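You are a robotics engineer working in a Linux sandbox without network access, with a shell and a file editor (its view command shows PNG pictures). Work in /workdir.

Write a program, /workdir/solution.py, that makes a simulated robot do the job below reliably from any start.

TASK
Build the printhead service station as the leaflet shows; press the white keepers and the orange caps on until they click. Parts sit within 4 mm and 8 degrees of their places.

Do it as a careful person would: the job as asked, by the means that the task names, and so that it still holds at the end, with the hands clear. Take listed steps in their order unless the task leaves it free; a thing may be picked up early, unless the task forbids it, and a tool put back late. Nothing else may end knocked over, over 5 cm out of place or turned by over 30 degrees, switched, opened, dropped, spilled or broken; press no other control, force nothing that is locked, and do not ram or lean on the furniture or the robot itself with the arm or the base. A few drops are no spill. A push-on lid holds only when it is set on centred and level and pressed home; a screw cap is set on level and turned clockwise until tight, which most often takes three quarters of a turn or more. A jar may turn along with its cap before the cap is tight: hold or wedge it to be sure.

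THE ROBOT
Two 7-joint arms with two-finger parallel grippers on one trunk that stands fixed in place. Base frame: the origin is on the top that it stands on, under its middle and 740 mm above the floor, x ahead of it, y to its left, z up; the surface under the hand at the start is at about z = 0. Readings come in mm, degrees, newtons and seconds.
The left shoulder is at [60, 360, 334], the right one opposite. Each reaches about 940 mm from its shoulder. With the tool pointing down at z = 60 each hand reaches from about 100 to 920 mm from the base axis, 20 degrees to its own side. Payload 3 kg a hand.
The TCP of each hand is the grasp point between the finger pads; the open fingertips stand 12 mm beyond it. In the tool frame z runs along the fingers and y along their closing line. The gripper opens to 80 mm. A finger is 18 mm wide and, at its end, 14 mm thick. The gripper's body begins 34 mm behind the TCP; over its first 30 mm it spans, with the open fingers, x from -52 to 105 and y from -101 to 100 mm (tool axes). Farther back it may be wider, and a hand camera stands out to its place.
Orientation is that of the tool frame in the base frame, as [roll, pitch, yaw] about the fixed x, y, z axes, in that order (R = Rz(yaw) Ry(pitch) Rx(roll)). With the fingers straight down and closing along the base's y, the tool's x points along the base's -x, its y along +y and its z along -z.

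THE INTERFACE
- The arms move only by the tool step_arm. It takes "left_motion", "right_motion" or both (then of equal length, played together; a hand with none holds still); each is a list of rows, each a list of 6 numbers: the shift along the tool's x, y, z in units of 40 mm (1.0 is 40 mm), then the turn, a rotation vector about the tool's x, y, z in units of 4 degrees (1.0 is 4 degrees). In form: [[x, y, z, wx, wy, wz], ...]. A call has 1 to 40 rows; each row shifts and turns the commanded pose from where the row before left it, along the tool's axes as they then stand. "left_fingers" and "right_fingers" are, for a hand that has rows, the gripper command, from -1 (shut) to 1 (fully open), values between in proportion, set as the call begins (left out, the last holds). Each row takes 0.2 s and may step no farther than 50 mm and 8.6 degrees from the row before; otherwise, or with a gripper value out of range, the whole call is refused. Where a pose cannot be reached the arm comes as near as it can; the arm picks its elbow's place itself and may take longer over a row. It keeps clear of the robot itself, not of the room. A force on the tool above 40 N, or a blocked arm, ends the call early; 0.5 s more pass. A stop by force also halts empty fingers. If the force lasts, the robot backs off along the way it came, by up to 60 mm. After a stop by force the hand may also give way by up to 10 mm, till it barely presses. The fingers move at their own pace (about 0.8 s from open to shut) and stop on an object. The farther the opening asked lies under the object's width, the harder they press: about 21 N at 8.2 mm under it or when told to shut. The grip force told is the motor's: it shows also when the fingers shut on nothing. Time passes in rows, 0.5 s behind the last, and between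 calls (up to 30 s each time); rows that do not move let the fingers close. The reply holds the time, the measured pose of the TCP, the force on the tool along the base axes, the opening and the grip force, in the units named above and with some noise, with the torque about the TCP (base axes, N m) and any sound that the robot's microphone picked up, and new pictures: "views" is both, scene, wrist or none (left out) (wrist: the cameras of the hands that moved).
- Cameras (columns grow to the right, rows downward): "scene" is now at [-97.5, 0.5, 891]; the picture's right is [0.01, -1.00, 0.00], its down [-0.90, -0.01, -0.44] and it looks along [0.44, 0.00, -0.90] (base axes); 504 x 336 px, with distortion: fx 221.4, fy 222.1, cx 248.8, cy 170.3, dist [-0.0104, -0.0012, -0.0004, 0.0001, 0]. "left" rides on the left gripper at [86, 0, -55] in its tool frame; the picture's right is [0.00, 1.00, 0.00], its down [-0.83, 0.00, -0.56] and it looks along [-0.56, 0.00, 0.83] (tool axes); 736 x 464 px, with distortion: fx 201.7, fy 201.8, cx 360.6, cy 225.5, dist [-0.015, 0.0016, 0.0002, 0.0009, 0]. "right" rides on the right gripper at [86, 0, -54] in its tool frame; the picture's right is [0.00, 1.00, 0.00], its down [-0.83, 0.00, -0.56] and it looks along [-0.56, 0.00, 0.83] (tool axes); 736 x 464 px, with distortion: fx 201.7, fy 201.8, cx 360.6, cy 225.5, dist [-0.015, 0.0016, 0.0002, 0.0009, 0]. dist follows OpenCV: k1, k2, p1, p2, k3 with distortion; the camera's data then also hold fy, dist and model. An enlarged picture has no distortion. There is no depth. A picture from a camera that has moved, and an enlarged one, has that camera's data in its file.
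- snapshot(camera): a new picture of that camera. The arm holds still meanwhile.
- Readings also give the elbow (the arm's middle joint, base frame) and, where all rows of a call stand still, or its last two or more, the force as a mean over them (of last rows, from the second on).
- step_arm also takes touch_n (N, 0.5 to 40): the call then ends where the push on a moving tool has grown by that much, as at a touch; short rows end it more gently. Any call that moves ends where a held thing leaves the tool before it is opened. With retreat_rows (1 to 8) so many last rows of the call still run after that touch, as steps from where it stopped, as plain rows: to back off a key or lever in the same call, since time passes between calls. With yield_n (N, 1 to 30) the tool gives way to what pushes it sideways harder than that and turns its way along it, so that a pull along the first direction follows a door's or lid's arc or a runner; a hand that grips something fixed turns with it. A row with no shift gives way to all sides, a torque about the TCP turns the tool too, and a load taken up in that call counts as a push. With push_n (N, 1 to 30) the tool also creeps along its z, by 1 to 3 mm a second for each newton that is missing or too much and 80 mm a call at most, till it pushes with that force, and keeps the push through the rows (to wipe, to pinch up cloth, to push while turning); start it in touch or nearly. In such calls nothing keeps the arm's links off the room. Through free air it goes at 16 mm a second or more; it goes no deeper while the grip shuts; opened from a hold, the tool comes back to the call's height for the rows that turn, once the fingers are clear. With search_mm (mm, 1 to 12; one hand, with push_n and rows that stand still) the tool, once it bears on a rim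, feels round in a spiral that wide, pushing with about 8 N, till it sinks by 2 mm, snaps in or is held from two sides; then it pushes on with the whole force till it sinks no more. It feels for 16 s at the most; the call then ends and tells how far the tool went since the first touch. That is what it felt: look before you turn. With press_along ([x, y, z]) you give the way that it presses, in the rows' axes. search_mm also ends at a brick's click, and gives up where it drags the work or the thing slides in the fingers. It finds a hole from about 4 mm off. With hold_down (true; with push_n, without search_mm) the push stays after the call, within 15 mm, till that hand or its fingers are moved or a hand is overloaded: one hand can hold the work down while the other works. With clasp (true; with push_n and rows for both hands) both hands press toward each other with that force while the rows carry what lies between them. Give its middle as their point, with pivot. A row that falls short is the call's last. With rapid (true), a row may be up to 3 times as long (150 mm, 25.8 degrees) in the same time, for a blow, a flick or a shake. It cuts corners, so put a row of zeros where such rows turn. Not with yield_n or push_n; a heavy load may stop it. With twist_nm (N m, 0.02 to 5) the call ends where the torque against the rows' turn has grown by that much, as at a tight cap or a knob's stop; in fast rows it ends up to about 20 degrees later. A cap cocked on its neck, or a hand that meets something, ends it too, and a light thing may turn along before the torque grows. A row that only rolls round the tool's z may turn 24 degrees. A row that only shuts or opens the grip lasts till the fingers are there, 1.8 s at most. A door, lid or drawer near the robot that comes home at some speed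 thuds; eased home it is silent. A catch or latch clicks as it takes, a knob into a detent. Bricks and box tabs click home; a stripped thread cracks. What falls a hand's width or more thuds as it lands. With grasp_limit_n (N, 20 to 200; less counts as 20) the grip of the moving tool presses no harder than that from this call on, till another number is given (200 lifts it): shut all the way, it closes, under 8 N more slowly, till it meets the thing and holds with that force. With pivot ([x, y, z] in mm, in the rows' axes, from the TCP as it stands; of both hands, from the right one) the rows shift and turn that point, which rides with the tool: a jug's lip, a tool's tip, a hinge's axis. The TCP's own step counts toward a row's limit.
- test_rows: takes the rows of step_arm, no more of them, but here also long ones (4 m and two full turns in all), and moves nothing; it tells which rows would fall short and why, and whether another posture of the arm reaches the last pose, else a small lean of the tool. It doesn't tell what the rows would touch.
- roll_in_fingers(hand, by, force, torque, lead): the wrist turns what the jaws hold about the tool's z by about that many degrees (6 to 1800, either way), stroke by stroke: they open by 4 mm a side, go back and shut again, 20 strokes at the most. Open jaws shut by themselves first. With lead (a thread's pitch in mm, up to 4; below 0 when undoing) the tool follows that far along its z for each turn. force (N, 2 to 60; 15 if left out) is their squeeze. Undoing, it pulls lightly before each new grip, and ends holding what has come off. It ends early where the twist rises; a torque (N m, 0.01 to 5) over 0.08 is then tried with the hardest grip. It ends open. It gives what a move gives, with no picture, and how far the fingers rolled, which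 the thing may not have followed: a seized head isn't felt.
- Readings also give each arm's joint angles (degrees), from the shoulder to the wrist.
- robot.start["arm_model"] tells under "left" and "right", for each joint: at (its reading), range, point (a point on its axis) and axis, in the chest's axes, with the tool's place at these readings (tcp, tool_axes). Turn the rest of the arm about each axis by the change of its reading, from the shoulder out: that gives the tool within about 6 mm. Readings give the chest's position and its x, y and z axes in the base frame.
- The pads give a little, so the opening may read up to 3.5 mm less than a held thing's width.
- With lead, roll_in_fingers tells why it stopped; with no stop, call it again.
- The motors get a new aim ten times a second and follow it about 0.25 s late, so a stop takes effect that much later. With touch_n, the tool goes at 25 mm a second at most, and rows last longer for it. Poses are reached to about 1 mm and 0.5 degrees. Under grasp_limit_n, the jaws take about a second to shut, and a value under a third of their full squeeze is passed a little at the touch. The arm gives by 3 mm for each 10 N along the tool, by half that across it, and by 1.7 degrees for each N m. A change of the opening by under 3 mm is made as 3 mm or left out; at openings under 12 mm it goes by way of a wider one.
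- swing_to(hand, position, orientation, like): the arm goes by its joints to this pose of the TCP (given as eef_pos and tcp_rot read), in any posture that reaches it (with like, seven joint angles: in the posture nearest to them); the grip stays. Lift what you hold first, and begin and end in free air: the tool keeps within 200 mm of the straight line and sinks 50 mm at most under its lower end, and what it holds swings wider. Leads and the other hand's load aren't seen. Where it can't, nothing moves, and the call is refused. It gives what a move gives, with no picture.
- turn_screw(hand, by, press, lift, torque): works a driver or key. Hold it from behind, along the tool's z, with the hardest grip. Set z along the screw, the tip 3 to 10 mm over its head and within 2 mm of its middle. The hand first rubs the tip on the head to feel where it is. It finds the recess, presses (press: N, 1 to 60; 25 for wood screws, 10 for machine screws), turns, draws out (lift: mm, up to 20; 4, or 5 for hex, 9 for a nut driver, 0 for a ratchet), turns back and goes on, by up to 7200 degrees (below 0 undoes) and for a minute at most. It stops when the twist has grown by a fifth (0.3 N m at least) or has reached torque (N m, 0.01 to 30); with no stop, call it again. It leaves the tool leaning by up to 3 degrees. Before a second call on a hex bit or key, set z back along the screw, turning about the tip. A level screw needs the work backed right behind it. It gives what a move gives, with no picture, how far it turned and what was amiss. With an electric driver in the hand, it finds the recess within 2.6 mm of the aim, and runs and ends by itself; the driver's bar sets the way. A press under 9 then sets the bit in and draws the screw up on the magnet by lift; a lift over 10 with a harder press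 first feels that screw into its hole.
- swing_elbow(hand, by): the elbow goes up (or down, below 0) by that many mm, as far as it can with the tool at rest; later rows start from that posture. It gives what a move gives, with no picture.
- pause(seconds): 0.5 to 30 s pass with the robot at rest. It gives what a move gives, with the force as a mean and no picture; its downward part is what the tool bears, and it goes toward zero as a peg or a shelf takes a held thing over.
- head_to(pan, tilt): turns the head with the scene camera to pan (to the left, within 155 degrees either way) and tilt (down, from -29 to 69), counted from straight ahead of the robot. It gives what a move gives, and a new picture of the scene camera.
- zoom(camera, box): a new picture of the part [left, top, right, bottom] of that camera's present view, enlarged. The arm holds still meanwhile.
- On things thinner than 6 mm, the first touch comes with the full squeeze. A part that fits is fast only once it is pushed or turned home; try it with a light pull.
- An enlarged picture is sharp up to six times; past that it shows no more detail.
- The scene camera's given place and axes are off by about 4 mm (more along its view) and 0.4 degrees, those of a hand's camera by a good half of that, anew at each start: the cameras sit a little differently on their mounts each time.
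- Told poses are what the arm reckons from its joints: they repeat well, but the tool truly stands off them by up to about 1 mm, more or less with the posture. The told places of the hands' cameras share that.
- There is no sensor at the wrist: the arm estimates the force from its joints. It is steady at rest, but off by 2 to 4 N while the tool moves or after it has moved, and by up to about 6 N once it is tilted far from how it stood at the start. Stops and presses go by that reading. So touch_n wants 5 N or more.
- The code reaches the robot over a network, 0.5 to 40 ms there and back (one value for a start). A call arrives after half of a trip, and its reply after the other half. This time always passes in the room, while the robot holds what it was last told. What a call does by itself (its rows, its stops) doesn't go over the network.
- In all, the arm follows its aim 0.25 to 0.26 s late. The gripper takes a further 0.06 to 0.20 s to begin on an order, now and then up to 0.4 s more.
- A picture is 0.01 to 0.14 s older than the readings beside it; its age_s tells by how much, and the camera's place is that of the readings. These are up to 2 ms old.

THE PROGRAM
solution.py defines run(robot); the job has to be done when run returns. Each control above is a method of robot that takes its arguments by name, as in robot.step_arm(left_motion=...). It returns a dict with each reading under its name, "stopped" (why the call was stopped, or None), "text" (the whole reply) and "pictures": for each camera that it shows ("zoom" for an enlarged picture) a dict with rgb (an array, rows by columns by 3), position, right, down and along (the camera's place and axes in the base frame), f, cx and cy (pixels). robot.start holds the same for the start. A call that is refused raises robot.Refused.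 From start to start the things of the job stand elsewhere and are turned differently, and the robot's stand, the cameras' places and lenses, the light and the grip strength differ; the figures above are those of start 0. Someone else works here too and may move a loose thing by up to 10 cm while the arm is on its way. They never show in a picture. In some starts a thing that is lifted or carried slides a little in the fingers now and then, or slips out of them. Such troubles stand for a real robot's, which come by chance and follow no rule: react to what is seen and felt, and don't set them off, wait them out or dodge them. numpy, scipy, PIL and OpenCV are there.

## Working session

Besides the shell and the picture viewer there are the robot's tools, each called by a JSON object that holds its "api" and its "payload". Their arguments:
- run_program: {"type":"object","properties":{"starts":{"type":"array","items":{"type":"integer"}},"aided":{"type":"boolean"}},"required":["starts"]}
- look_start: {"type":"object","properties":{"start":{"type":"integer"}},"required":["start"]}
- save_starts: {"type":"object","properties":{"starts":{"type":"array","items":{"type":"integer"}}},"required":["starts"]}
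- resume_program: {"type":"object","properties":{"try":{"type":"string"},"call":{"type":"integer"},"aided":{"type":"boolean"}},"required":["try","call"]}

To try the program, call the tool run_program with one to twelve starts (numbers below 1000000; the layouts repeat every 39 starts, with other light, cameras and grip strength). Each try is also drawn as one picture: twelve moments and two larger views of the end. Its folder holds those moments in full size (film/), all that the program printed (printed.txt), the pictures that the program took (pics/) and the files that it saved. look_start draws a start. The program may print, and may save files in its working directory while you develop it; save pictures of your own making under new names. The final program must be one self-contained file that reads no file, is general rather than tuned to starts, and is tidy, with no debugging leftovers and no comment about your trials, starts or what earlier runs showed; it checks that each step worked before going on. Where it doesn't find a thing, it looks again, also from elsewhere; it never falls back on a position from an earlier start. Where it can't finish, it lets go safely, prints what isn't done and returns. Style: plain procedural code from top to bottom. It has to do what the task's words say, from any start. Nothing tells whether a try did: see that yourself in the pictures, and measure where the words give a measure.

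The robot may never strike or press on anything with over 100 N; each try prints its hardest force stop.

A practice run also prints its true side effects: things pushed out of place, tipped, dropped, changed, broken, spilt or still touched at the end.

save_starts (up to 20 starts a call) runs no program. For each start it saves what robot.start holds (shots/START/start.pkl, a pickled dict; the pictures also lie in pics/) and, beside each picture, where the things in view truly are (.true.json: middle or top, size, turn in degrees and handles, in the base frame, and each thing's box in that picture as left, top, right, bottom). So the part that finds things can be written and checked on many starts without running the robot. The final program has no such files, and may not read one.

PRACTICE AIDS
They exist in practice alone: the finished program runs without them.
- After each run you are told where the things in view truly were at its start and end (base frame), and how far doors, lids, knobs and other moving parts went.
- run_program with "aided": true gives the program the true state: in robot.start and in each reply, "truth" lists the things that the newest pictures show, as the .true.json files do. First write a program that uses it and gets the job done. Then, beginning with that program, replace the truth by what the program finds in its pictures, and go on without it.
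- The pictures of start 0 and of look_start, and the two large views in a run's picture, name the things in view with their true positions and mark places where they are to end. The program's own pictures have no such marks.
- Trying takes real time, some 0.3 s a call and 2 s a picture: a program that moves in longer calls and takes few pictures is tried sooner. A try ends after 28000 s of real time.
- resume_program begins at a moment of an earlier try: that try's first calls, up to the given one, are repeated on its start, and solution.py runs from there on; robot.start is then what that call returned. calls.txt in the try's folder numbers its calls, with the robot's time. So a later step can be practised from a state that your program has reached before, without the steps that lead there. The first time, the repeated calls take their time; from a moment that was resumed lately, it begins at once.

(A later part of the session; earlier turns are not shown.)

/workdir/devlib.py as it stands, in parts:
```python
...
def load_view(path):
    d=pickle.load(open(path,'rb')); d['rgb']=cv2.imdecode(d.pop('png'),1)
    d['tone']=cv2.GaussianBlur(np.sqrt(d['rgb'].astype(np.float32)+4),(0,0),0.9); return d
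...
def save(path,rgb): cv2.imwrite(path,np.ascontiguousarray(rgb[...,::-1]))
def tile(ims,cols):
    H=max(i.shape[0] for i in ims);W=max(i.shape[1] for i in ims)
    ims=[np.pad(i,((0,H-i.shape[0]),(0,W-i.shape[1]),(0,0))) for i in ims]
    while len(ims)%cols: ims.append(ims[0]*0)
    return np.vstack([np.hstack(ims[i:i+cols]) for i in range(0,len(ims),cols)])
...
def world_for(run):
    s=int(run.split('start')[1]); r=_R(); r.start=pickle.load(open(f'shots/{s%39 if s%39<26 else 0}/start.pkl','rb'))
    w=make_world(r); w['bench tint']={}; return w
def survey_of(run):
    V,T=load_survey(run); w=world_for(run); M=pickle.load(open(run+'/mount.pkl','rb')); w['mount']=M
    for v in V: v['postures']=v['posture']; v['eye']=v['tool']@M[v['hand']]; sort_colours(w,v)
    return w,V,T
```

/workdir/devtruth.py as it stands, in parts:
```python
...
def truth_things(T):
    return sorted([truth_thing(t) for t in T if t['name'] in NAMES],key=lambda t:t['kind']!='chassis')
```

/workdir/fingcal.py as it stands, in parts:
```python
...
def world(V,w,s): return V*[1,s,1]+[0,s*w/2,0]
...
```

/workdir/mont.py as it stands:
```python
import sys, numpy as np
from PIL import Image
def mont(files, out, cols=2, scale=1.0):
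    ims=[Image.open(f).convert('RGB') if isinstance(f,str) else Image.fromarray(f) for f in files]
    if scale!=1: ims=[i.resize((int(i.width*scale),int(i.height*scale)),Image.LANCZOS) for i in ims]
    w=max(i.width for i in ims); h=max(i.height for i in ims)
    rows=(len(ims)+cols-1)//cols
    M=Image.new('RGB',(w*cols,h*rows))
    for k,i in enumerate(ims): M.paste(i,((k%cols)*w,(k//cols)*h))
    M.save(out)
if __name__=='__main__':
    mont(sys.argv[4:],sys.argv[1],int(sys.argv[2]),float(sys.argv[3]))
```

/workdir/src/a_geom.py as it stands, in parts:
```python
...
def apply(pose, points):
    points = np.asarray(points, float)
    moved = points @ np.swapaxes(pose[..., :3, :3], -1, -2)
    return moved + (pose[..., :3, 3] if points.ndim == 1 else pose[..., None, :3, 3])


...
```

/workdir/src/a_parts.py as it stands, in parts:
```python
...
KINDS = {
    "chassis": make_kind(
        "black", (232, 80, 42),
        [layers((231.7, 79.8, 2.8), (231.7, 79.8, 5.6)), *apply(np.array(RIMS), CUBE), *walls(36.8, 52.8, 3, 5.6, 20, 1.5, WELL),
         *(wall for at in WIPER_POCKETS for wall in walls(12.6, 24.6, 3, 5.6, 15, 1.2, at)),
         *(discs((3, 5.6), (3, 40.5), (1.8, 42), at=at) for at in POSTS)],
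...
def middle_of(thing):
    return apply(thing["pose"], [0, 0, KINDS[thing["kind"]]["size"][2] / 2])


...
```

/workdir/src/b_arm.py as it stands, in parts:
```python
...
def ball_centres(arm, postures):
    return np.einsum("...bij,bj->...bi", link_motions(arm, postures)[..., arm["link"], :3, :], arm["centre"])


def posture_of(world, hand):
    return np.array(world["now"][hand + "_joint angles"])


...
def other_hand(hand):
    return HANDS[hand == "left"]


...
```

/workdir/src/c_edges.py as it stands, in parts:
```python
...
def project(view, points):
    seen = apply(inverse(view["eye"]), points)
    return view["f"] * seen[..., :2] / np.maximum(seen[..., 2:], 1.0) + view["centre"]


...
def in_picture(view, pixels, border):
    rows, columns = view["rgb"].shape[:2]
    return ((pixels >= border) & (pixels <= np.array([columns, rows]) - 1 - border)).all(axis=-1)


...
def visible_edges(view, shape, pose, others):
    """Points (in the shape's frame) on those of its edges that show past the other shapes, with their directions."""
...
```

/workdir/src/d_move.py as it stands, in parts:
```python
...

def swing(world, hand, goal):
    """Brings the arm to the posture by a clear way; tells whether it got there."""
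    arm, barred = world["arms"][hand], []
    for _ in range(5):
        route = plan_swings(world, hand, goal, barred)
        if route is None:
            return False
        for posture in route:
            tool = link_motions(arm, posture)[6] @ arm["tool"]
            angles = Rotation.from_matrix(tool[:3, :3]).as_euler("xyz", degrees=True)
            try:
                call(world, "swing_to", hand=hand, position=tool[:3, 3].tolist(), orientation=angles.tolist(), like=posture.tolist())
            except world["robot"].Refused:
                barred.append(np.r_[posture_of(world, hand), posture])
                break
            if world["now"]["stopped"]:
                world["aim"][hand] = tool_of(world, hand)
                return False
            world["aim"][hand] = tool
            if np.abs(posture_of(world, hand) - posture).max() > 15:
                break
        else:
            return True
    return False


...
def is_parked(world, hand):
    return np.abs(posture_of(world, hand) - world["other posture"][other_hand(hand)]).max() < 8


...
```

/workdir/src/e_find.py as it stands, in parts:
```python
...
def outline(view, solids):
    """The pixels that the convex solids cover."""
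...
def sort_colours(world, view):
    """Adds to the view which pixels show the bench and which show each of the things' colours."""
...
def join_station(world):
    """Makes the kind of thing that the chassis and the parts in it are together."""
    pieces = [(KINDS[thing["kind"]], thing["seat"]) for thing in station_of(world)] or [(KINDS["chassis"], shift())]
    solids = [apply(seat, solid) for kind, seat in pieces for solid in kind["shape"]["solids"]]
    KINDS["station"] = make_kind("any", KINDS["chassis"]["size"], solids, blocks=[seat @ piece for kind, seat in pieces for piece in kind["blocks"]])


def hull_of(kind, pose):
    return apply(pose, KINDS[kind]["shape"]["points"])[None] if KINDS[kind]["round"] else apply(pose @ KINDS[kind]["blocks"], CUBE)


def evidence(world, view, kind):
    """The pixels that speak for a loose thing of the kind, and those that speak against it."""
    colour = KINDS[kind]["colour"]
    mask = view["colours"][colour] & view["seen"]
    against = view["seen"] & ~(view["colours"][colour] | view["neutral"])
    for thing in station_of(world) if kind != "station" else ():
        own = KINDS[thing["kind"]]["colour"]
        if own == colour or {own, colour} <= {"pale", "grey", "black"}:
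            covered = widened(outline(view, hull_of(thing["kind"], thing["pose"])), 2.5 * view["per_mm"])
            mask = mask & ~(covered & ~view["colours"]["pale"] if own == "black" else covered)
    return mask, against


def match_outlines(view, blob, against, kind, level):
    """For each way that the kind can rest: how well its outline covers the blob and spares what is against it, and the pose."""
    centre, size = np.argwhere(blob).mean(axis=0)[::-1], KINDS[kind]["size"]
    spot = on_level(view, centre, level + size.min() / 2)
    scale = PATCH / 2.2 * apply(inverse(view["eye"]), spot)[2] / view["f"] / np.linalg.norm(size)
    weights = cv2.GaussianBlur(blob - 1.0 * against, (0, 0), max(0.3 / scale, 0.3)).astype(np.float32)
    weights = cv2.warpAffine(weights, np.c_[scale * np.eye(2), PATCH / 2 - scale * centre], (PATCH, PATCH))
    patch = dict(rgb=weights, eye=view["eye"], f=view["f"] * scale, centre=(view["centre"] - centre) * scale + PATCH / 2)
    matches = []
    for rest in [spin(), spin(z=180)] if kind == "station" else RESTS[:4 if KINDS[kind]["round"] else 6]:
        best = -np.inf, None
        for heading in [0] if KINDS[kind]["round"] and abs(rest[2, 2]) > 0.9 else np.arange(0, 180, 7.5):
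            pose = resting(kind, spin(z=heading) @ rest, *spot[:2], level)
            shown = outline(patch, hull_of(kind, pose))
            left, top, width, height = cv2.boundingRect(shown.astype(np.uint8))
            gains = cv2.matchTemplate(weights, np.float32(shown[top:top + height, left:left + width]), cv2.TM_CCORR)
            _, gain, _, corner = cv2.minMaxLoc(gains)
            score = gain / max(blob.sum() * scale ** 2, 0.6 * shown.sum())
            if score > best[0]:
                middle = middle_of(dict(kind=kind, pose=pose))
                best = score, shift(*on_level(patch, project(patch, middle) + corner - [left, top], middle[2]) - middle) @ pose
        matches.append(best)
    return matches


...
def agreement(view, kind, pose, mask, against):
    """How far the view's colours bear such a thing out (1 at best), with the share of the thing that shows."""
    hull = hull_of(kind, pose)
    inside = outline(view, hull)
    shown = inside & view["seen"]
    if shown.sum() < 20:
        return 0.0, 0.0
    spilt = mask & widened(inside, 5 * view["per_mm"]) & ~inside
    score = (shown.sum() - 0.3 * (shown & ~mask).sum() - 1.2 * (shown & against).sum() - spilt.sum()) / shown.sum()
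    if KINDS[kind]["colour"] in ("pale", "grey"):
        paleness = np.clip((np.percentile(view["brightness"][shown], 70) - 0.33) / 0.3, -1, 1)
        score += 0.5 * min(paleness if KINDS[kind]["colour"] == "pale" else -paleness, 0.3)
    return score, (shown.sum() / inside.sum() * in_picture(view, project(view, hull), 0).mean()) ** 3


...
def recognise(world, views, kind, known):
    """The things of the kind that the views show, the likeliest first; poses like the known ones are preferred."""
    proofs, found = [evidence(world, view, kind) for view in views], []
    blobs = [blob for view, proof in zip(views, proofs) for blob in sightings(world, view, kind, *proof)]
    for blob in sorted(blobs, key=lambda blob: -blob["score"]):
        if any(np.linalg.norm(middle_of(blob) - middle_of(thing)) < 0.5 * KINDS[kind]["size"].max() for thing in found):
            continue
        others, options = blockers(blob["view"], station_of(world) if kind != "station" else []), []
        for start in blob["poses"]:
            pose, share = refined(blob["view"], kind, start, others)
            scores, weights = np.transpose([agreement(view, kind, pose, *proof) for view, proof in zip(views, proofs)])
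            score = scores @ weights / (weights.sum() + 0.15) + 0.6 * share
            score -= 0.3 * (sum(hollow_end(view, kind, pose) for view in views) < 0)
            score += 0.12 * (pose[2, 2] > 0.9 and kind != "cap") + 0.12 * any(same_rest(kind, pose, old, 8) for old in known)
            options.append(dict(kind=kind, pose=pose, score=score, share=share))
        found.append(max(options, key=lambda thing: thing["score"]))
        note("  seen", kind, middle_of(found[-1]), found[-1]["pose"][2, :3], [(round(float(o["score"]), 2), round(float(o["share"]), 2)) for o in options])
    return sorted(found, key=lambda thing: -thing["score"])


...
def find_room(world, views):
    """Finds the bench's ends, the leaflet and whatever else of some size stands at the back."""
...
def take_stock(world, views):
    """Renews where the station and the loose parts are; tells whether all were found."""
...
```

```bash
cd /workdir; grep -A14 "PLAN pad" runs/014_start13/log.txt | cut -c1-220 | head -24; echo; grep -v "view " runs/014_start1/log.txt | cut -c1-200 | sed -n 91,140p;  echo; grep -v "view " runs/014_start25/log.txt | cut -c1-200 | grep -A14 "PLAN pad" | head -20; cat tmp/showv.py
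```

```text
    PLAN pad ('right', True)
  116   51.7 swing l  [430.2, 520.3, 329.9] F [0.0, 0.2, -0.3] w 80.0 [-19 -25  -4 145  -2  60  -2]
  119   54.7 swing r  [529.5, 64.6, 303.8] F [1.1, 0.9, -0.3] w 80.0 [ 29  10  12 115   6  41 -13]
  122   57.0 swing r  [319.9, 250.5, 93.4] F [2.3, 0.6, 0.6] w 80.0 [ 58  38  10 100  -9  42 -20]
    view 13
      seen pad [320.99 263.57  14.  ] [-0.  0.  1.] [(1.13, 0.44), (1.0, 0.42), (0.68, 0.27), (0.68, 0.28), (0.69, 0.24), (0.69, 0.24)]
    PLAN pad ('right', True)
  128   59.8 swing r  [321.4, 263.6, 93.5] F [1.5, -0.1, -1.5] w 80.0 [ 62  40   6  97  -5  43 -22]
    view 14
      seen pad [321.71 250.93  14.  ] [ 0. -0.  1.] [(1.36, 0.84), (1.24, 0.83), (0.85, 0.48), (0.82, 0.49), (0.74, 0.41), (0.73, 0.41)]
    PLAN pad ('right', True)
  134   62.8 swing r  [322.2, 251.0, 93.3] F [1.7, 2.5, -0.3] w 80.0 [ 62  38   6 100  -5  42 -23]
    view 15
      seen pad [320.97 265.53  14.  ] [-0. -0.  1.] [(1.08, 0.41), (1.0, 0.42), (0.69, 0.28), (0.66, 0.26), (0.7, 0.25), (0.69, 0.24)]
    PLAN pad ('right', True)
  140   65.6 swing r  [321.3, 265.2, 93.3] F [1.7, 0.1, -0.8] w 80.0 [ 62  40   6  97  -5  43 -22]
    view 16
      seen pad [321.68 250.97  14.  ] [-0. -0.  1.] [(0.9, 0.51), (0.87, 0.51), (1.36, 0.83), (1.24, 0.82), (0.77, 0.41), (0.77, 0.41)]
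    PLAN pad ('right', True)
  147   69.0 swing r  [321.4, 250.4, 93.7] F [1.5, 1.3, -0.2] w 80.0 [ 62  38   6 100  -5  42 -23]
    view 17
      seen pad [321.13 263.96  14.  ] [-0.  0.  1.] [(1.13, 0.43), (1.01, 0.42), (0.68, 0.28), (0.68, 0.28), (0.69, 0.24), (0.68, 0.23)]
    PLAN pad ('right', True)
  153   71.3 swing r  [321.7, 263.5, 93.8] F [0.8, -0.4, -0.2] w 80.0 [ 62  40   6  97  -5  43 -22]

  233  131.9 swing l  [410.8, 293.0, 94.5] F [0.8, 0.3, 2.0] w 46.2 [ 16   2  -5 159  -6  27 -16]
  235  133.2 swing l  [410.8, 293.0, 94.5] F [0.8, 0.2, 2.0] w 46.2 [ 16   2  -5 159  -6  27 -16]
    PLAN pad ('left', True)
  243  139.6 swing l  [409.9, 293.0, 93.9] F [0.5, -1.9, -0.1] w 46.2 [ 17   1  -6 164   0  16  68]
  245  140.9 swing l  [409.9, 293.0, 93.9] F [0.4, -1.8, -0.1] w 46.2 [ 17   1  -6 164   0  16  68]
  246  142.2 swing l  [409.9, 293.0, 93.9] F [0.6, -1.9, -0.1] w 46.2 [ 17   1  -6 164   0  16  68]
  247  143.5 swing l  [409.9, 293.0, 93.9] F [0.5, -1.9, -0.1] w 46.2 [ 17   1  -6 164   0  16  68]
  249  144.8 swing l  [409.9, 293.0, 93.9] F [0.6, -1.9, -0.2] w 46.2 [ 17   1  -6 164   0  16  68]
    PLAN pad ('left', True)
  255  149.0 swing l  [410.3, 294.3, 95.0] F [1.2, -0.6, 0.3] w 46.2 [ 16   1  -5 161  21  22  48]
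      seen pad [409.67 292.35  14.  ] [-0. -0.  1.] [(1.65, 0.75), (1.4, 0.75), (0.89, 0.3), (0.89, 0.3), (0.94, 0.34), (0.94, 0.34)]
  260  151.6 step_ l {'left_fingers': 0.1499999999999999} [410.2, 294.3, 95.0] F [1.1, -0.5, 0.1] w 46.2 
  261  152.6 step_ l  [410.3, 293.0, 70.7] F [0.4, 1.0, 1.0] w 46.2 
  263  154.7 step_ l {'touch_n': 7} [410.7, 292.8, 29.7] F [0.3, -1.1, 0.9] w 46.2 
  265  156.2 step_ l {'left_fingers': -1.0} [410.6, 293.0, 30.4] F [1.5, -0.9, 1.6] w 26.2 
    took [ 0.49 -0.05  0.76 -0.2   0.24 -0.08] 36.0 26.2
  267  157.8 step_ l  [410.4, 293.3, 95.2] F [1.0, -0.4, -0.9] w 26.2 
  271  159.9 swing l  [186.6, -39.6, 97.8] F [1.0, -0.7, 0.4] w 26.2 [ 51   8  20 151  10  25  59]
    grip [ 0.65  0.01  2.05  0.04 -0.27 -0.  ] 0.48
    grip [-3.29  0.    8.94  0.01  2.46 -0.01] 0.44
    PUT BACK
  277  162.2 swing l  [410.7, 294.5, 95.0] F [0.2, -0.2, 1.4] w 25.9 [ 18   1  -7 161  20  22  49]
  278  162.9 step_ l  [410.2, 293.5, 74.4] F [0.6, -0.2, 0.7] w 25.9 
  282  165.8 step_ l {'touch_n': 6} [410.0, 293.1, 37.6] F [2.7, -1.2, 1.0] w 25.9  stopped in row 12 (left hand): the force on the tool changed by as much as was asked; the commanded pose now lies on
  284  167.2 step_ l {'left_fingers': 0.1499999999999999} [410.0, 293.1, 37.5] F [2.2, -1.0, 0.3] w 46.0 
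  286  168.7 step_ l  [409.9, 292.8, 102.6] F [0.3, -0.7, -0.2] w 46.0 
    PLAN pad ('right', True)
  295  174.8 swing l  [429.5, 519.9, 330.1] F [0.4, -0.2, 1.3] w 46.0 [-19 -25  -4 145  -2  60  -2]
  298  177.7 swing r  [454.3, -68.6, 200.0] F [0.4, 1.9, 0.3] w 80.0 [ 27  13   9 120  -1  70   4]
  300  179.7 swing r  [409.2, 291.2, 93.7] F [-0.4, -1.7, -0.9] w 80.0 [61 51  1 77 -1 53  5]
      seen pad [410.32 292.52  14.  ] [-0. -0.  1.] [(1.65, 0.8), (1.4, 0.78), (0.9, 0.41), (0.91, 0.42), (0.89, 0.33), (0.89, 0.34)]
  307  183.6 step_ r {'right_fingers': 0.1499999999999999} [409.2, 292.1, 93.8] F [-0.6, -1.8, -1.2] w 46.0 
  308  184.6 step_ r  [409.9, 292.4, 68.1] F [-1.3, -1.3, 0.0] w 46.0 
  310  186.7 step_ r {'touch_n': 7} [410.6, 292.9, 29.1] F [-0.4, -0.7, 2.0] w 46.0 
  312  188.2 step_ r {'right_fingers': -1.0} [410.4, 292.9, 30.0] F [-0.5, -0.7, 4.4] w 26.2 
    took [ 0.08  0.38  1.5  -0.08  0.05 -0.07] 36.0 26.2
  316  189.8 step_ r  [409.9, 292.0, 93.3] F [-0.2, 0.2, -1.5] w 26.2 
  322  193.3 swing r  [186.4, -39.8, 96.9] F [-0.3, 0.8, -1.4] w 26.2 [  57   -2   12  166    1   15 -110]
    grip [-0.03  0.01  0.08  0.05 -0.07 -0.02] 0.48
    grip [ -6.6    0.01   4.7    0.03 -10.92  -0.02] 0.26
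    PUT BACK
  330  197.1 swing r  [409.7, 292.4, 93.5] F [-1.3, -0.2, -0.2] w 26.2 [62 51  0 77  0 52  4]
  332  197.8 step_ r  [410.9, 293.0, 73.9] F [0.5, 0.1, -0.5] w 26.2 
  337  201.1 step_ r {'touch_n': 6} [410.6, 292.8, 30.3] F [-0.6, -0.6, 0.0] w 26.2  stopped in row 12 (right hand): the force on the tool changed by as much as was asked; the commanded pose now lies 
  340  202.7 step_ r {'right_fingers': 0.1499999999999999} [410.6, 292.8, 30.3] F [-0.6, -0.5, -0.4] w 46.4 
  342  204.4 step_ r  [410.2, 292.0, 95.5] F [-0.9, 0.4, -0.7] w 46.4 
    PLAN pad ('right', True)
  349  209.6 swing r  [410.5, 292.3, 93.3] F [-1.5, -0.5, -1.8] w 46.4 [ 60  51   2  76  -2  52 -85]
      seen pad [396.59 301.72  14.  ] [ 0. -0.  1.] [(0.82, 0.3), (0.69, 0.29), (0.6, 0.2), (0.41, 0.2), (0.53, 0.25), (0.54, 0.26)]
    INSPECT pad 110

    PLAN pad ('right', True)
  118   54.9 swing l  [430.0, 520.1, 329.8] F [0.6, -0.5, -0.2] w 80.1 [-19 -25  -4 145  -2  60  -2]
  122   58.5 swing r  [362.9, -74.7, 93.2] F [-0.2, -0.6, -0.4] w 80.1 [  44    8   -1  153    0   19 -118]
      seen pad [348.   -71.58  14.  ] [0. 0. 1.] [(0.76, 0.31), (0.65, 0.33), (0.69, 0.34), (0.68, 0.33), (0.43, 0.18), (0.49, 0.29)]
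    INSPECT pad 110
  133   63.9 swing r  [402.6, -75.2, 131.9] F [-0.9, -0.6, -1.8] w 80.1 [  40    5    0  148    0   27 -140]
      seen pad [ 126.97 -458.39   14.  ] [ 0. -0.  1.] [(0.78, 0.12), (0.78, 0.12), (0.84, 0.14), (0.72, 0.14), (0.7, 0.11), (0.69, 0.09)]
      seen pad [362.68 -76.72  14.  ] [-0.  0.  1.] [(1.26, 0.75), (1.03, 0.77), (0.79, 0.44), (0.79, 0.44), (0.62, 0.36), (0.61, 0.31)]
    INSPECT pad 20
  144   69.2 swing r  [403.0, -76.6, 132.0] F [-0.4, -0.3, -2.1] w 80.1 [  39    5    0  148    0   27 -140]
      seen pad [363.27 -76.7   14.  ] [-0. -0.  1.] [(1.17, 0.76), (0.94, 0.77), (0.56, 0.22), (0.52, 0.24), (0.4, 0.22), (0.41, 0.21)]
    PLAN pad ('right', True)
  151   72.4 swing r  [363.2, -77.1, 93.7] F [-0.2, 0.8, -0.8] w 80.1 [  43    8    0  153    0   19 -118]
      seen pad [347.5 -71.6  14. ] [0. 0. 1.] [(0.79, 0.32), (0.7, 0.33), (0.58, 0.23), (0.61, 0.19), (0.51, 0.27), (0.52, 0.28)]
    INSPECT pad 110
  161   77.6 swing r  [403.4, -77.2, 132.4] F [-1.1, 0.1, -1.3] w 80.1 [  38    5    1  148    0   28 -141]
      seen pad [ 126.1  -458.17   14.  ] [-0.  0.  1.] [(0.73, 0.13), (0.73, 0.13), (0.87, 0.16), (0.76, 0.17), (0.71, 0.1), (0.73, 0.12)]
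      seen pad [362.66 -76.45  14.  ] [-0. -0.  1.] [(1.26, 0.76), (1.04, 0.78), (0.89, 0.54), (0.89, 0.54)]
    INSPECT pad 20
  172   82.5 swing r  [403.0, -75.8, 132.4] F [-0.6, 0.3, -1.9] w 80.1 [  38    5    1  148    0   28 -140]
import pickle,sys,cv2,numpy as np
# showv.py out cols scale run n...
out,cols,scale,run=sys.argv[1],int(sys.argv[2]),float(sys.argv[3]),sys.argv[4]
ims=[]
for n in sys.argv[5:]:
    d=pickle.load(open(f'{run}/v{int(n):03d}.pkl','rb')); im=cv2.imdecode(d['png'],1)[...,::-1].copy()
    im=cv2.resize(im,None,fx=scale,fy=scale,interpolation=cv2.INTER_AREA); cv2.putText(im,n,(4,16),0,0.6,(0,0,255),2); ims.append(im)
H=max(i.shape[0] for i in ims);W=max(i.shape[1] for i in ims)
ims=[np.pad(i,((0,H-i.shape[0]),(0,W-i.shape[1]),(0,0))) for i in ims]
while len(ims)%cols: ims.append(ims[0]*0)
cv2.imwrite(out,np.vstack([np.hstack(ims[i:i+cols]) for i in range(0,len(ims),cols)]))
```

```bash
cd /workdir; python3 tmp/showv.py tmp/m.png 2 1 runs/014_start13 13 14 15 16; python3 tmp/showv.py tmp/m2.png 2 1 runs/014_start1 13 14 15 16
```

```text
(no output)
```

View /workdir/tmp/m.png

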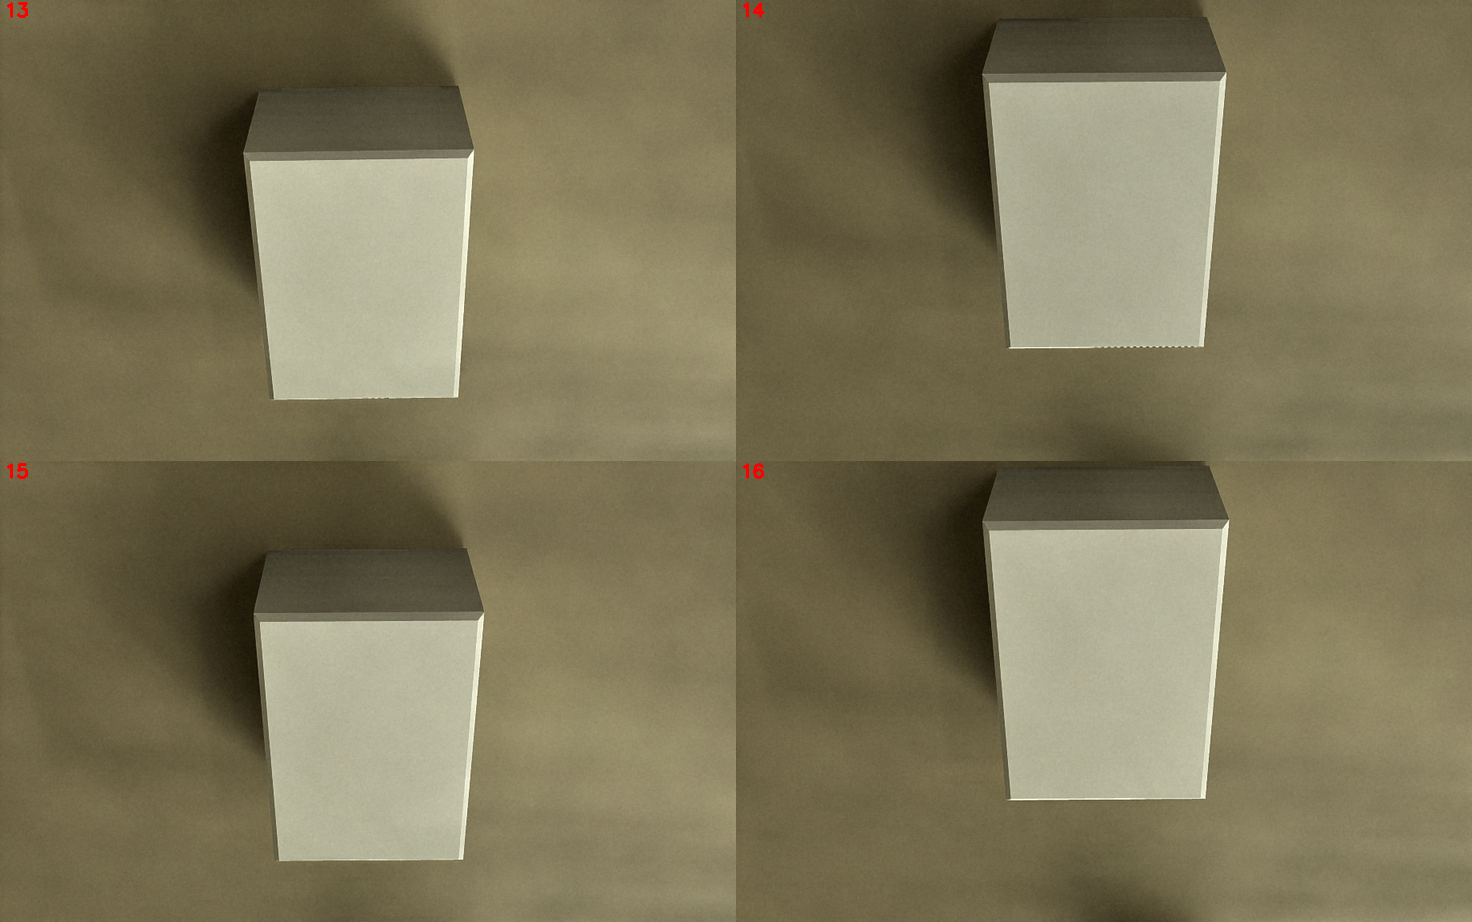

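View /workdir/tmp/m2.png

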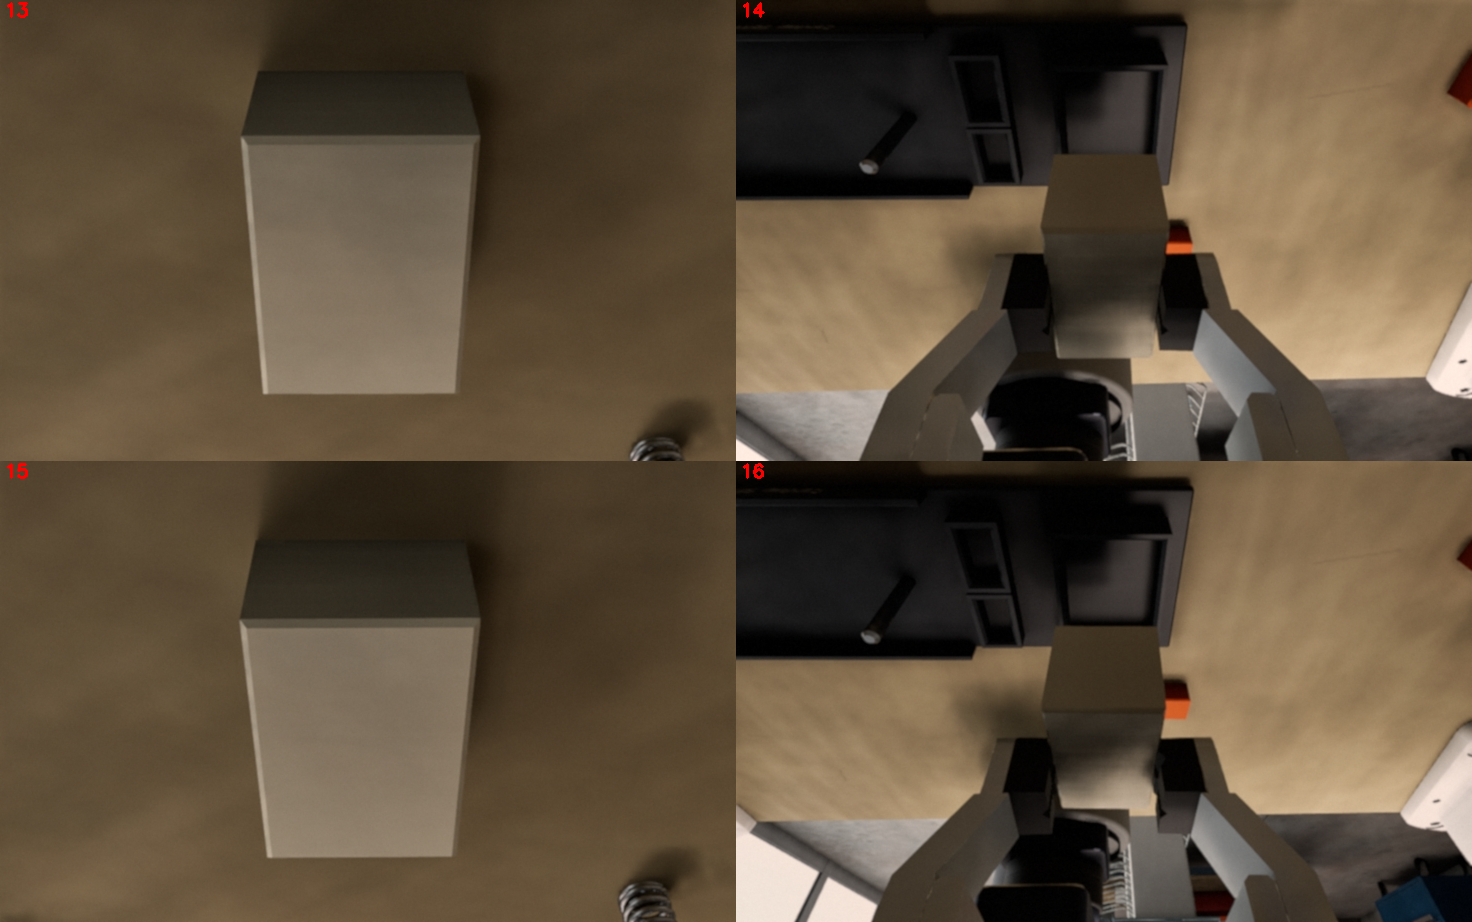

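```bash
cd /workdir; cat tmp/det3.py; cat devtruth.py; cat >> devlib.py <<'E'
def world_at(run,n,start=None):
    """world + colour-sorted view as they were when view n of a dev run was taken"""
    w=world_for(run); v=load_view(f'{run}/v{n:03d}.pkl')
    for k in (5,9):
        s=load_view(f'{run}/v{k:03d}.pkl'); sort_colours(w,s)
    w['things']=[dict(t,failed=[]) for t in v['things']]; w['mount']=v['mount']; w['room']=v['room']
    w['held']=None if v['held'] is None else w['things'][v['held']]
    join_station(w); return w,v
def draw(v,items,path=None):
    im=v['rgb'].copy()
    for kind,pose,col in items:
        pts,_=visible_edges(v,KINDS[kind]['shape'],pose,[])
        for p in project(v,apply(pose,pts)): cv2.circle(im,(int(round(p[0]*8)),int(round(p[1]*8))),8,col,-1,cv2.LINE_AA,3)
    if path: save(path,im)
    return im
E
cat > tmp/t1.py <<'E'
exec(open('/workdir/devlib.py').read())
ims=[]
for run,n in (('runs/014_start13',13),('runs/014_start13',14),('runs/014_start25',13),('runs/014_start1',13)):
    w,v=world_at(run,n); sort_colours(w,v)
    mask,against=evidence(w,v,'pad')
    b=np.clip(128+v['brightness']*120,0,255).astype(np.uint8)
    ims+= [v['rgb'][::2,::2], np.dstack([mask*255,v['neutral']*120,against*120]).astype(np.uint8)[::2,::2], np.dstack([b]*3)[::2,::2]]
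    print(v['brightness'][60:160:10,360].round(2), v['brightness'][200,100:260:15].round(2))
save('tmp/m.png',tile(ims,3))
E
python3 tmp/t1.py
```

```text
exec(open('/workdir/devlib.py').read())
def check(w,T):
    truth=truth_things(T); o=''; worst=0
    for t in truth:
        m=[s for s in w['things'] if s['kind']==t['kind'] and np.linalg.norm((middle_of(s)-middle_of(t))[:2])<15]
        if not m: o+=' MISS-'+t['kind']; continue
        p=m[0]['pose']; k=t['kind']; worst=max(worst,np.linalg.norm((middle_of(m[0])-middle_of(t))[:2]))
        if not(same_rest('station' if k=='chassis' else k,p,t['pose'],20) or (k=='cap' and same_rest(k,p@shift(z=18)@spin(x=180),t['pose'],20))): o+=' WRONG-%s(%.1f,%.1f)'%(k,p[2,2],p[2,0])
    return 'n=%d worst %.0fmm minscore %.2f'%(len(w['things']),worst,min(t.get('score',9) for t in w['things']))+o
for run in sorted(glob.glob('runs/012_*')) if len(sys.argv)<2 else sys.argv[1:]:
    t0=time.time(); w,V,T=survey_of(run); find_room(w,V); ok=take_stock(w,V)
    tr=truth_room(T); f=lambda b:apply(b,[-1,0,-1])[:2].round()
    print(run[9:],'%.0fs'%(time.time()-t0),ok,check(w,T),'| bench',w['bench'],'leaf',f(w['room'][0]),round(2*np.linalg.norm(w['room'][0][:3,1])),round(heading_of(w['room'][0][:,1])),'true',[(f(b),round(heading_of(b[:,1]))) for b in tr if 200<np.linalg.norm(b[:3,1])<220],'others',[(f(b),round(2*b[1,1])) for b in w['room'][2:]])
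NAMES={'station chassis':'chassis','waste ink pad':'pad','spittoon hood':'hood','nozzle wiper':'wiper','cap sled':'sled','post keeper':'keeper','nozzle cap':'cap','sled spring':'spring'}
def truth_thing(t):
    k=NAMES[t['name']]
    turn=spin(z=t['yaw']+180)@spin(y=90) if t['tilt']>45 else spin(z=t['yaw'])
    return dict(kind=k,pose=resting(k,turn,*t['centre'][:2]),failed=[],seat=None,sure=True)
def truth_room(T):
    room=[]
    for t in T:
        P=shift(*t['centre'][:2])@spin(z=t['yaw'])
        if t['name']=='leaflet': room+=list(leaflet_blocks(P@spin(z=90)@shift(-96),420))
        elif t['name'] not in NAMES: L,W,H=t['size']; room.append(P@block(-L/2,L/2,-W/2,W/2,0,H))
    return np.array(room)
def truth_things(T):
    return sorted([truth_thing(t) for t in T if t['name'] in NAMES],key=lambda t:t['kind']!='chassis')
[-0.26 -0.3  -0.4  -0.3  -0.24 -0.17 -0.14 -0.14 -0.15 -0.01] [ 0.03  0.03 -0.01  0.01 -0.09 -0.17 -0.27 -0.54 -0.69 -0.91  0.18]
[-0.12 -0.18  0.26  0.72  0.69  0.68  0.68  0.66  0.65  0.61] [ 0.02  0.04  0.06  0.07  0.07  0.03 -0.02 -0.19 -0.33 -0.59 -0.85]
[-0.87 -0.92 -1.11 -0.97 -0.85 -0.77 -0.6  -0.57 -0.48 -0.51] [ 0.03 -0.02 -0.04 -0.07 -0.19 -0.26  0.44  0.45  0.48  0.49  0.51]
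[-0.34 -0.36 -0.31 -0.24 -0.17 -0.1  -0.1  -0.08  0.4   0.53] [0.08 0.1  0.09 0.07 0.05 0.06 0.05 0.03 0.04 0.04 0.71]
```

View /workdir/tmp/m.png

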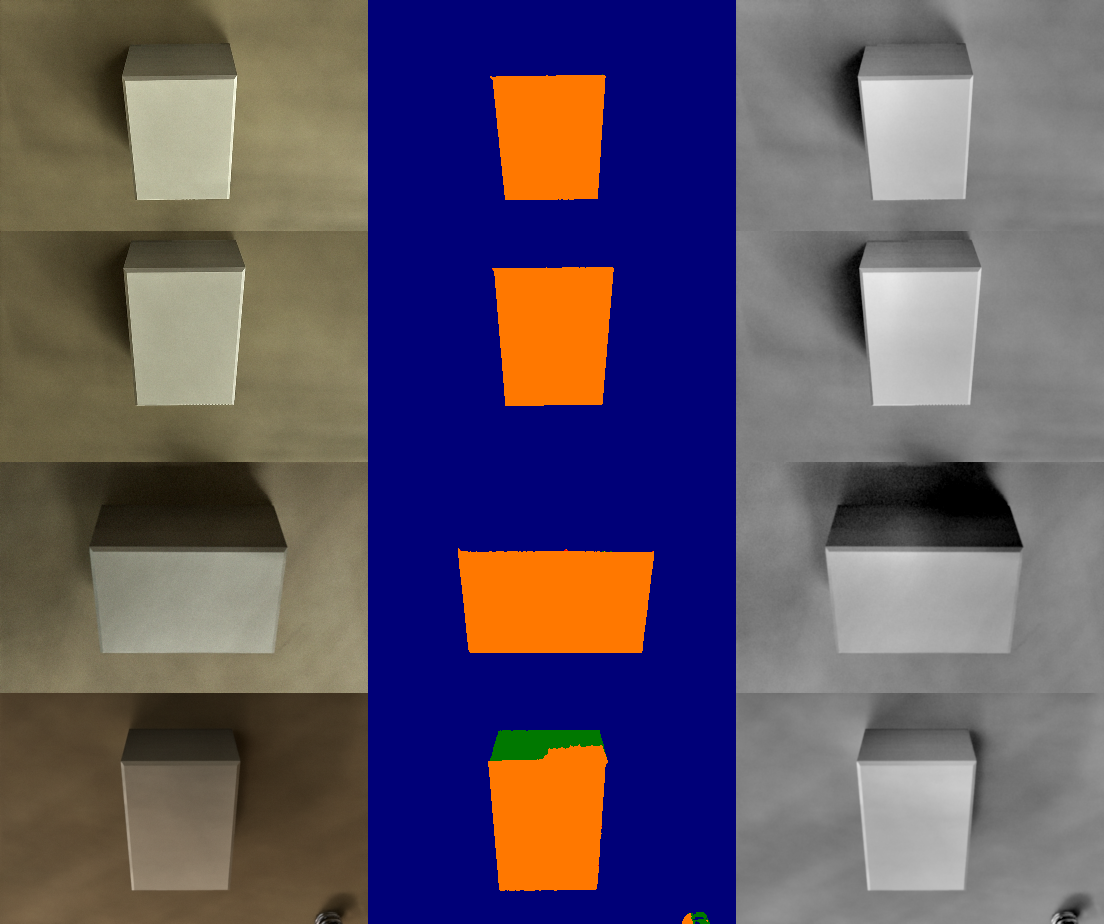

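```bash
cd /workdir; python3 - <<'E'
p='src/e_find.py'; s=open(p).read()
s=s.replace('''def evidence(world, view, kind):''','''def cover(view, kind, pose):
    """The pixels that such a thing covers, and those of them that must show its colour: a pale thing's sides take on the bench's."""
    hull = hull_of(kind, pose)
    lit = np.maximum(hull, [-np.inf, -np.inf, hull[..., 2].max() - 3]) if KINDS[kind]["colour"] == "pale" else hull
    return outline(view, hull), outline(view, lit)


def evidence(world, view, kind):''')
s=s.replace('''    weights = cv2.GaussianBlur(blob - 1.0 * against, (0, 0), max(0.3 / scale, 0.3)).astype(np.float32)
''','''    weights = cv2.GaussianBlur(np.dstack([blob, -1.0 * against]).astype(np.float32), (0, 0), max(0.3 / scale, 0.3))
''')
s=s.replace('''            shown = outline(patch, hull_of(kind, pose))
            left, top, width, height = cv2.boundingRect(shown.astype(np.uint8))
            gains = cv2.matchTemplate(weights, np.float32(shown[top:top + height, left:left + width]), cv2.TM_CCORR)
''','''            shown, lit = cover(patch, kind, pose)
            left, top, width, height = cv2.boundingRect(shown.astype(np.uint8))
            gains = cv2.matchTemplate(weights, np.float32(np.dstack([shown, lit])[top:top + height, left:left + width]), cv2.TM_CCORR)
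''')
s=s.replace('''max(blob.sum() * scale ** 2, 0.6 * shown.sum())''','''max(blob.sum() * scale ** 2, 0.6 * lit.sum())''')
s=s.replace('''    hull = hull_of(kind, pose)
    inside = outline(view, hull)
    shown = inside & view["seen"]
''','''    inside, lit = cover(view, kind, pose)
    shown = lit & view["seen"]
''')
s=s.replace('''(shown.sum() / inside.sum() * in_picture(view, project(view, hull), 0).mean()) ** 3''','''(shown.sum() / lit.sum() * in_picture(view, project(view, hull_of(kind, pose)), 0).mean()) ** 3''')
s=s.replace('''        for start in blob["poses"]:
''','''        for start in blob["poses"] + [old for old in known if np.linalg.norm(old[:3, 3] - blob["pose"][:3, 3]) < KINDS[kind]["size"].max()]:
''')
open(p,'w').write(s)
p='src/d_move.py'; s=open(p).read()
s=s.replace('''            if np.abs(posture_of(world, hand) - posture).max() > 15:
                break''','''            if not stands_as(world, hand, posture):
                break''')
s=s.replace('''def swing(world, hand, goal):''','''def stands_as(world, hand, posture):
    """Whether the arm's links are about where the posture has them."""
    now, wanted = ball_centres(world["arms"][hand], np.array([posture_of(world, hand), posture]))
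    return np.linalg.norm(now - wanted, axis=1).max() < 50


def swing(world, hand, goal):''')
s=s.replace('''    return np.abs(posture_of(world, hand) - world["other posture"][other_hand(hand)]).max() < 8
''','''    return stands_as(world, hand, world["other posture"][other_hand(hand)])
''')
open(p,'w').write(s)
E
cat > tmp/t1.py <<'E'
exec(open('/workdir/devlib.py').read())
def note(*a): print(*a)
for run,n in (('runs/014_start13',13),('runs/014_start13',14),('runs/014_start25',13),('runs/014_start1',13)):
    w,v=world_at(run,n); sort_colours(w,v)
    recognise(w,[v],'pad',[])
E
python3 tmp/t1.py; python3 tmp/det3.py
```

```text
  seen pad [321.61 250.92  14.  ] [0. 0. 1.] [(1.55, 0.84), (1.42, 0.83), (1.16, 0.41), (1.09, 0.42), (0.98, 0.39), (0.91, 0.35)]
  seen pad [321.71 250.93  14.  ] [ 0. -0.  1.] [(1.07, 0.48), (0.93, 0.37), (1.55, 0.84), (1.43, 0.83), (0.9, 0.41), (0.89, 0.41)]
  seen pad [363.49 -76.79  14.  ] [0. 0. 1.] [(0.85, 0.38), (0.85, 0.37), (1.35, 0.66), (1.26, 0.72), (0.53, 0.17), (0.66, 0.17)]
  seen pad [409.83 293.23  14.  ] [0. 0. 1.] [(1.58, 0.84), (1.45, 0.81), (1.11, 0.46), (1.1, 0.44), (1.03, 0.33), (0.99, 0.35)]
start0 42s True n=14 worst 1mm minscore 9.00 | bench [-712  560] leaf [466. -74.] 428 90 true [(array([464., -75.]), 90)] others [(array([520., 394.]), 144)]
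start1 32s True n=14 worst 2mm minscore 9.00 | bench [-504  756] leaf [514. 126.] 428 90 true [(array([514., 125.]), 90)] others [(array([544., 538.]), 168)]
start10 34s True n=14 worst 3mm minscore 9.00 | bench [-612  652] leaf [500. -30.] 428 87 true [(array([498., -30.]), 87)] others [(array([564., 380.]), 84), (array([568., 504.]), 116)]
start16 46s True n=14 worst 2mm minscore 9.00 | bench [-612  660] leaf [458.  14.] 428 91 true [(array([457.,  11.]), 91)] others [(array([520., 488.]), 164)]
start18 46s True n=14 worst 4mm minscore 9.00 | bench [-560  700] leaf [518.  70.] 428 90 true [(array([514.,  75.]), 90)] others [(array([560., 436.]), 100), (array([556., 562.]), 96)]
start21 45s True n=14 worst 3mm minscore 9.00 | bench [-604  664] leaf [451.  36.] 424 92 true [(array([450.,  29.]), 92)] others [(array([520., 454.]), 232)]
start23 46s False n=13 worst 2mm minscore 9.00 MISS-pad | bench [-708  564] leaf [486. -80.] 432 87 true [(array([485., -79.]), 87)] others [(array([568., 398.]), 120)]
start25 42s True n=14 worst 5mm minscore 9.00 | bench [-552  708] leaf [514.  72.] 432 90 true [(array([514.,  75.]), 90)] others [(array([556., 454.]), 120)]
start3 63s True n=14 worst 2mm minscore 9.00 | bench [-612  660] leaf [514.  26.] 428 90 true [(array([514.,  25.]), 90)] others [(array([560., 394.]), 96)]
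start4 54s True n=14 worst 1mm minscore 9.00 | bench [-560  712] leaf [515.  64.] 432 89 true [(array([512.,  64.]), 89)] others [(array([556., 502.]), 216)]
start7 73s True n=14 worst 5mm minscore 9.00 | bench [-760  512] leaf [ 514. -126.] 428 90 true [(array([ 514., -125.]), 90)] others []
start9 40s True n=14 worst 2mm minscore 9.00 | bench [-660  612] leaf [509.   2.] 428 88 true [(array([508.,   4.]), 88)] others [(array([572., 440.]), 172)]
```

```bash
cd /workdir; cat > tmp/t2.py <<'E'
exec(open('/workdir/devlib.py').read())
import cProfile
w,V,T=survey_of('runs/012_start23'); find_room(w,V)
print([(t['kind'],middle_of(t)) for t in truth_things(T) if t['kind']=='pad'])
def note(*a): print(*a) if a[1] in('pad','hood') else 0
cProfile.run('take_stock(w,V)','tmp/prof')
import pstats; pstats.Stats('tmp/prof').sort_stats('tottime').print_stats(10)
ims=[]
t=[t for t in truth_things(T) if t['kind']=='pad'][0]
for v in V:
    p=project(v,middle_of(t))
    if in_picture(v,p,0):
        m,a=evidence(w,v,'pad'); M=np.dstack([m*255,v['neutral']*120,a*120]).astype(np.uint8)
        for im in (v['rgb'],M): ims.append(cv2.resize(cv2.getRectSubPix(im,(140,140),tuple(p)),None,fx=2,fy=2))
save('tmp/m.png',tile(ims,4))
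E
python3 tmp/t2.py | cut -c1-200
```

```text
[('pad', array([321.,  58.,  14.]))]
  seen pad [327.18  69.85  18.  ] [-1.  0. -0.] [(0.05, 0.45), (0.17, 0.49), (0.82, 0.55), (0.78, 0.56)]
  seen pad [129.28 -23.6   18.  ] [-1. -0. -0.] [(1.13, 0.7), (1.13, 0.71), (1.32, 0.72), (1.32, 0.7)]
  seen pad [141.08 462.76  18.  ] [-1.  0. -0.] [(-0.87, 0.06), (-0.87, 0.08), (-0.85, 0.07), (-0.85, 0.07)]
  seen hood [111.52 -16.26  17.  ] [-0. -0.  1.] [(1.56, 0.81), (1.33, 0.63), (1.17, 0.59), (1.19, 0.62), (1.03, 0.52), (1.13, 0.57)]
  seen hood [316.4   63.72  32.4 ] [ 0.  1. -0.] [(0.51, 0.79), (0.49, 0.75), (0.35, 0.58), (0.39, 0.62)]
Fri Dec 25 10:23:39 2026    tmp/prof

         3465078 function calls (3465048 primitive calls) in 44.731 seconds

   Ordered by: internal time
   List reduced from 326 to 10 due to restriction <10>

   ncalls  tottime  percall  cumtime  percall filename:lineno(function)
    10502   19.137    0.002   19.137    0.002 {matchTemplate}
    74429    5.304    0.000    5.304    0.000 {method 'reduce' of 'numpy.ufunc' objects}
    93234    1.730    0.000    2.324    0.000 /workdir/src/a_geom.py:46(apply)
      113    1.395    0.012   35.570    0.315 /workdir/src/e_find.py:116(match_outlines)
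    22892    1.155    0.000    6.875    0.000 /workdir/src/e_find.py:24(outline)
    48690    1.116    0.000    4.945    0.000 /workdir/src/c_edges.py:8(project)
      755    0.757    0.001    0.757    0.001 {dilate}
      116    0.753    0.006    1.035    0.009 /workdir/src/c_edges.py:98(search_step)
   115108    0.527    0.000    0.527    0.000 {method 'astype' of 'numpy.ndarray' objects}
```

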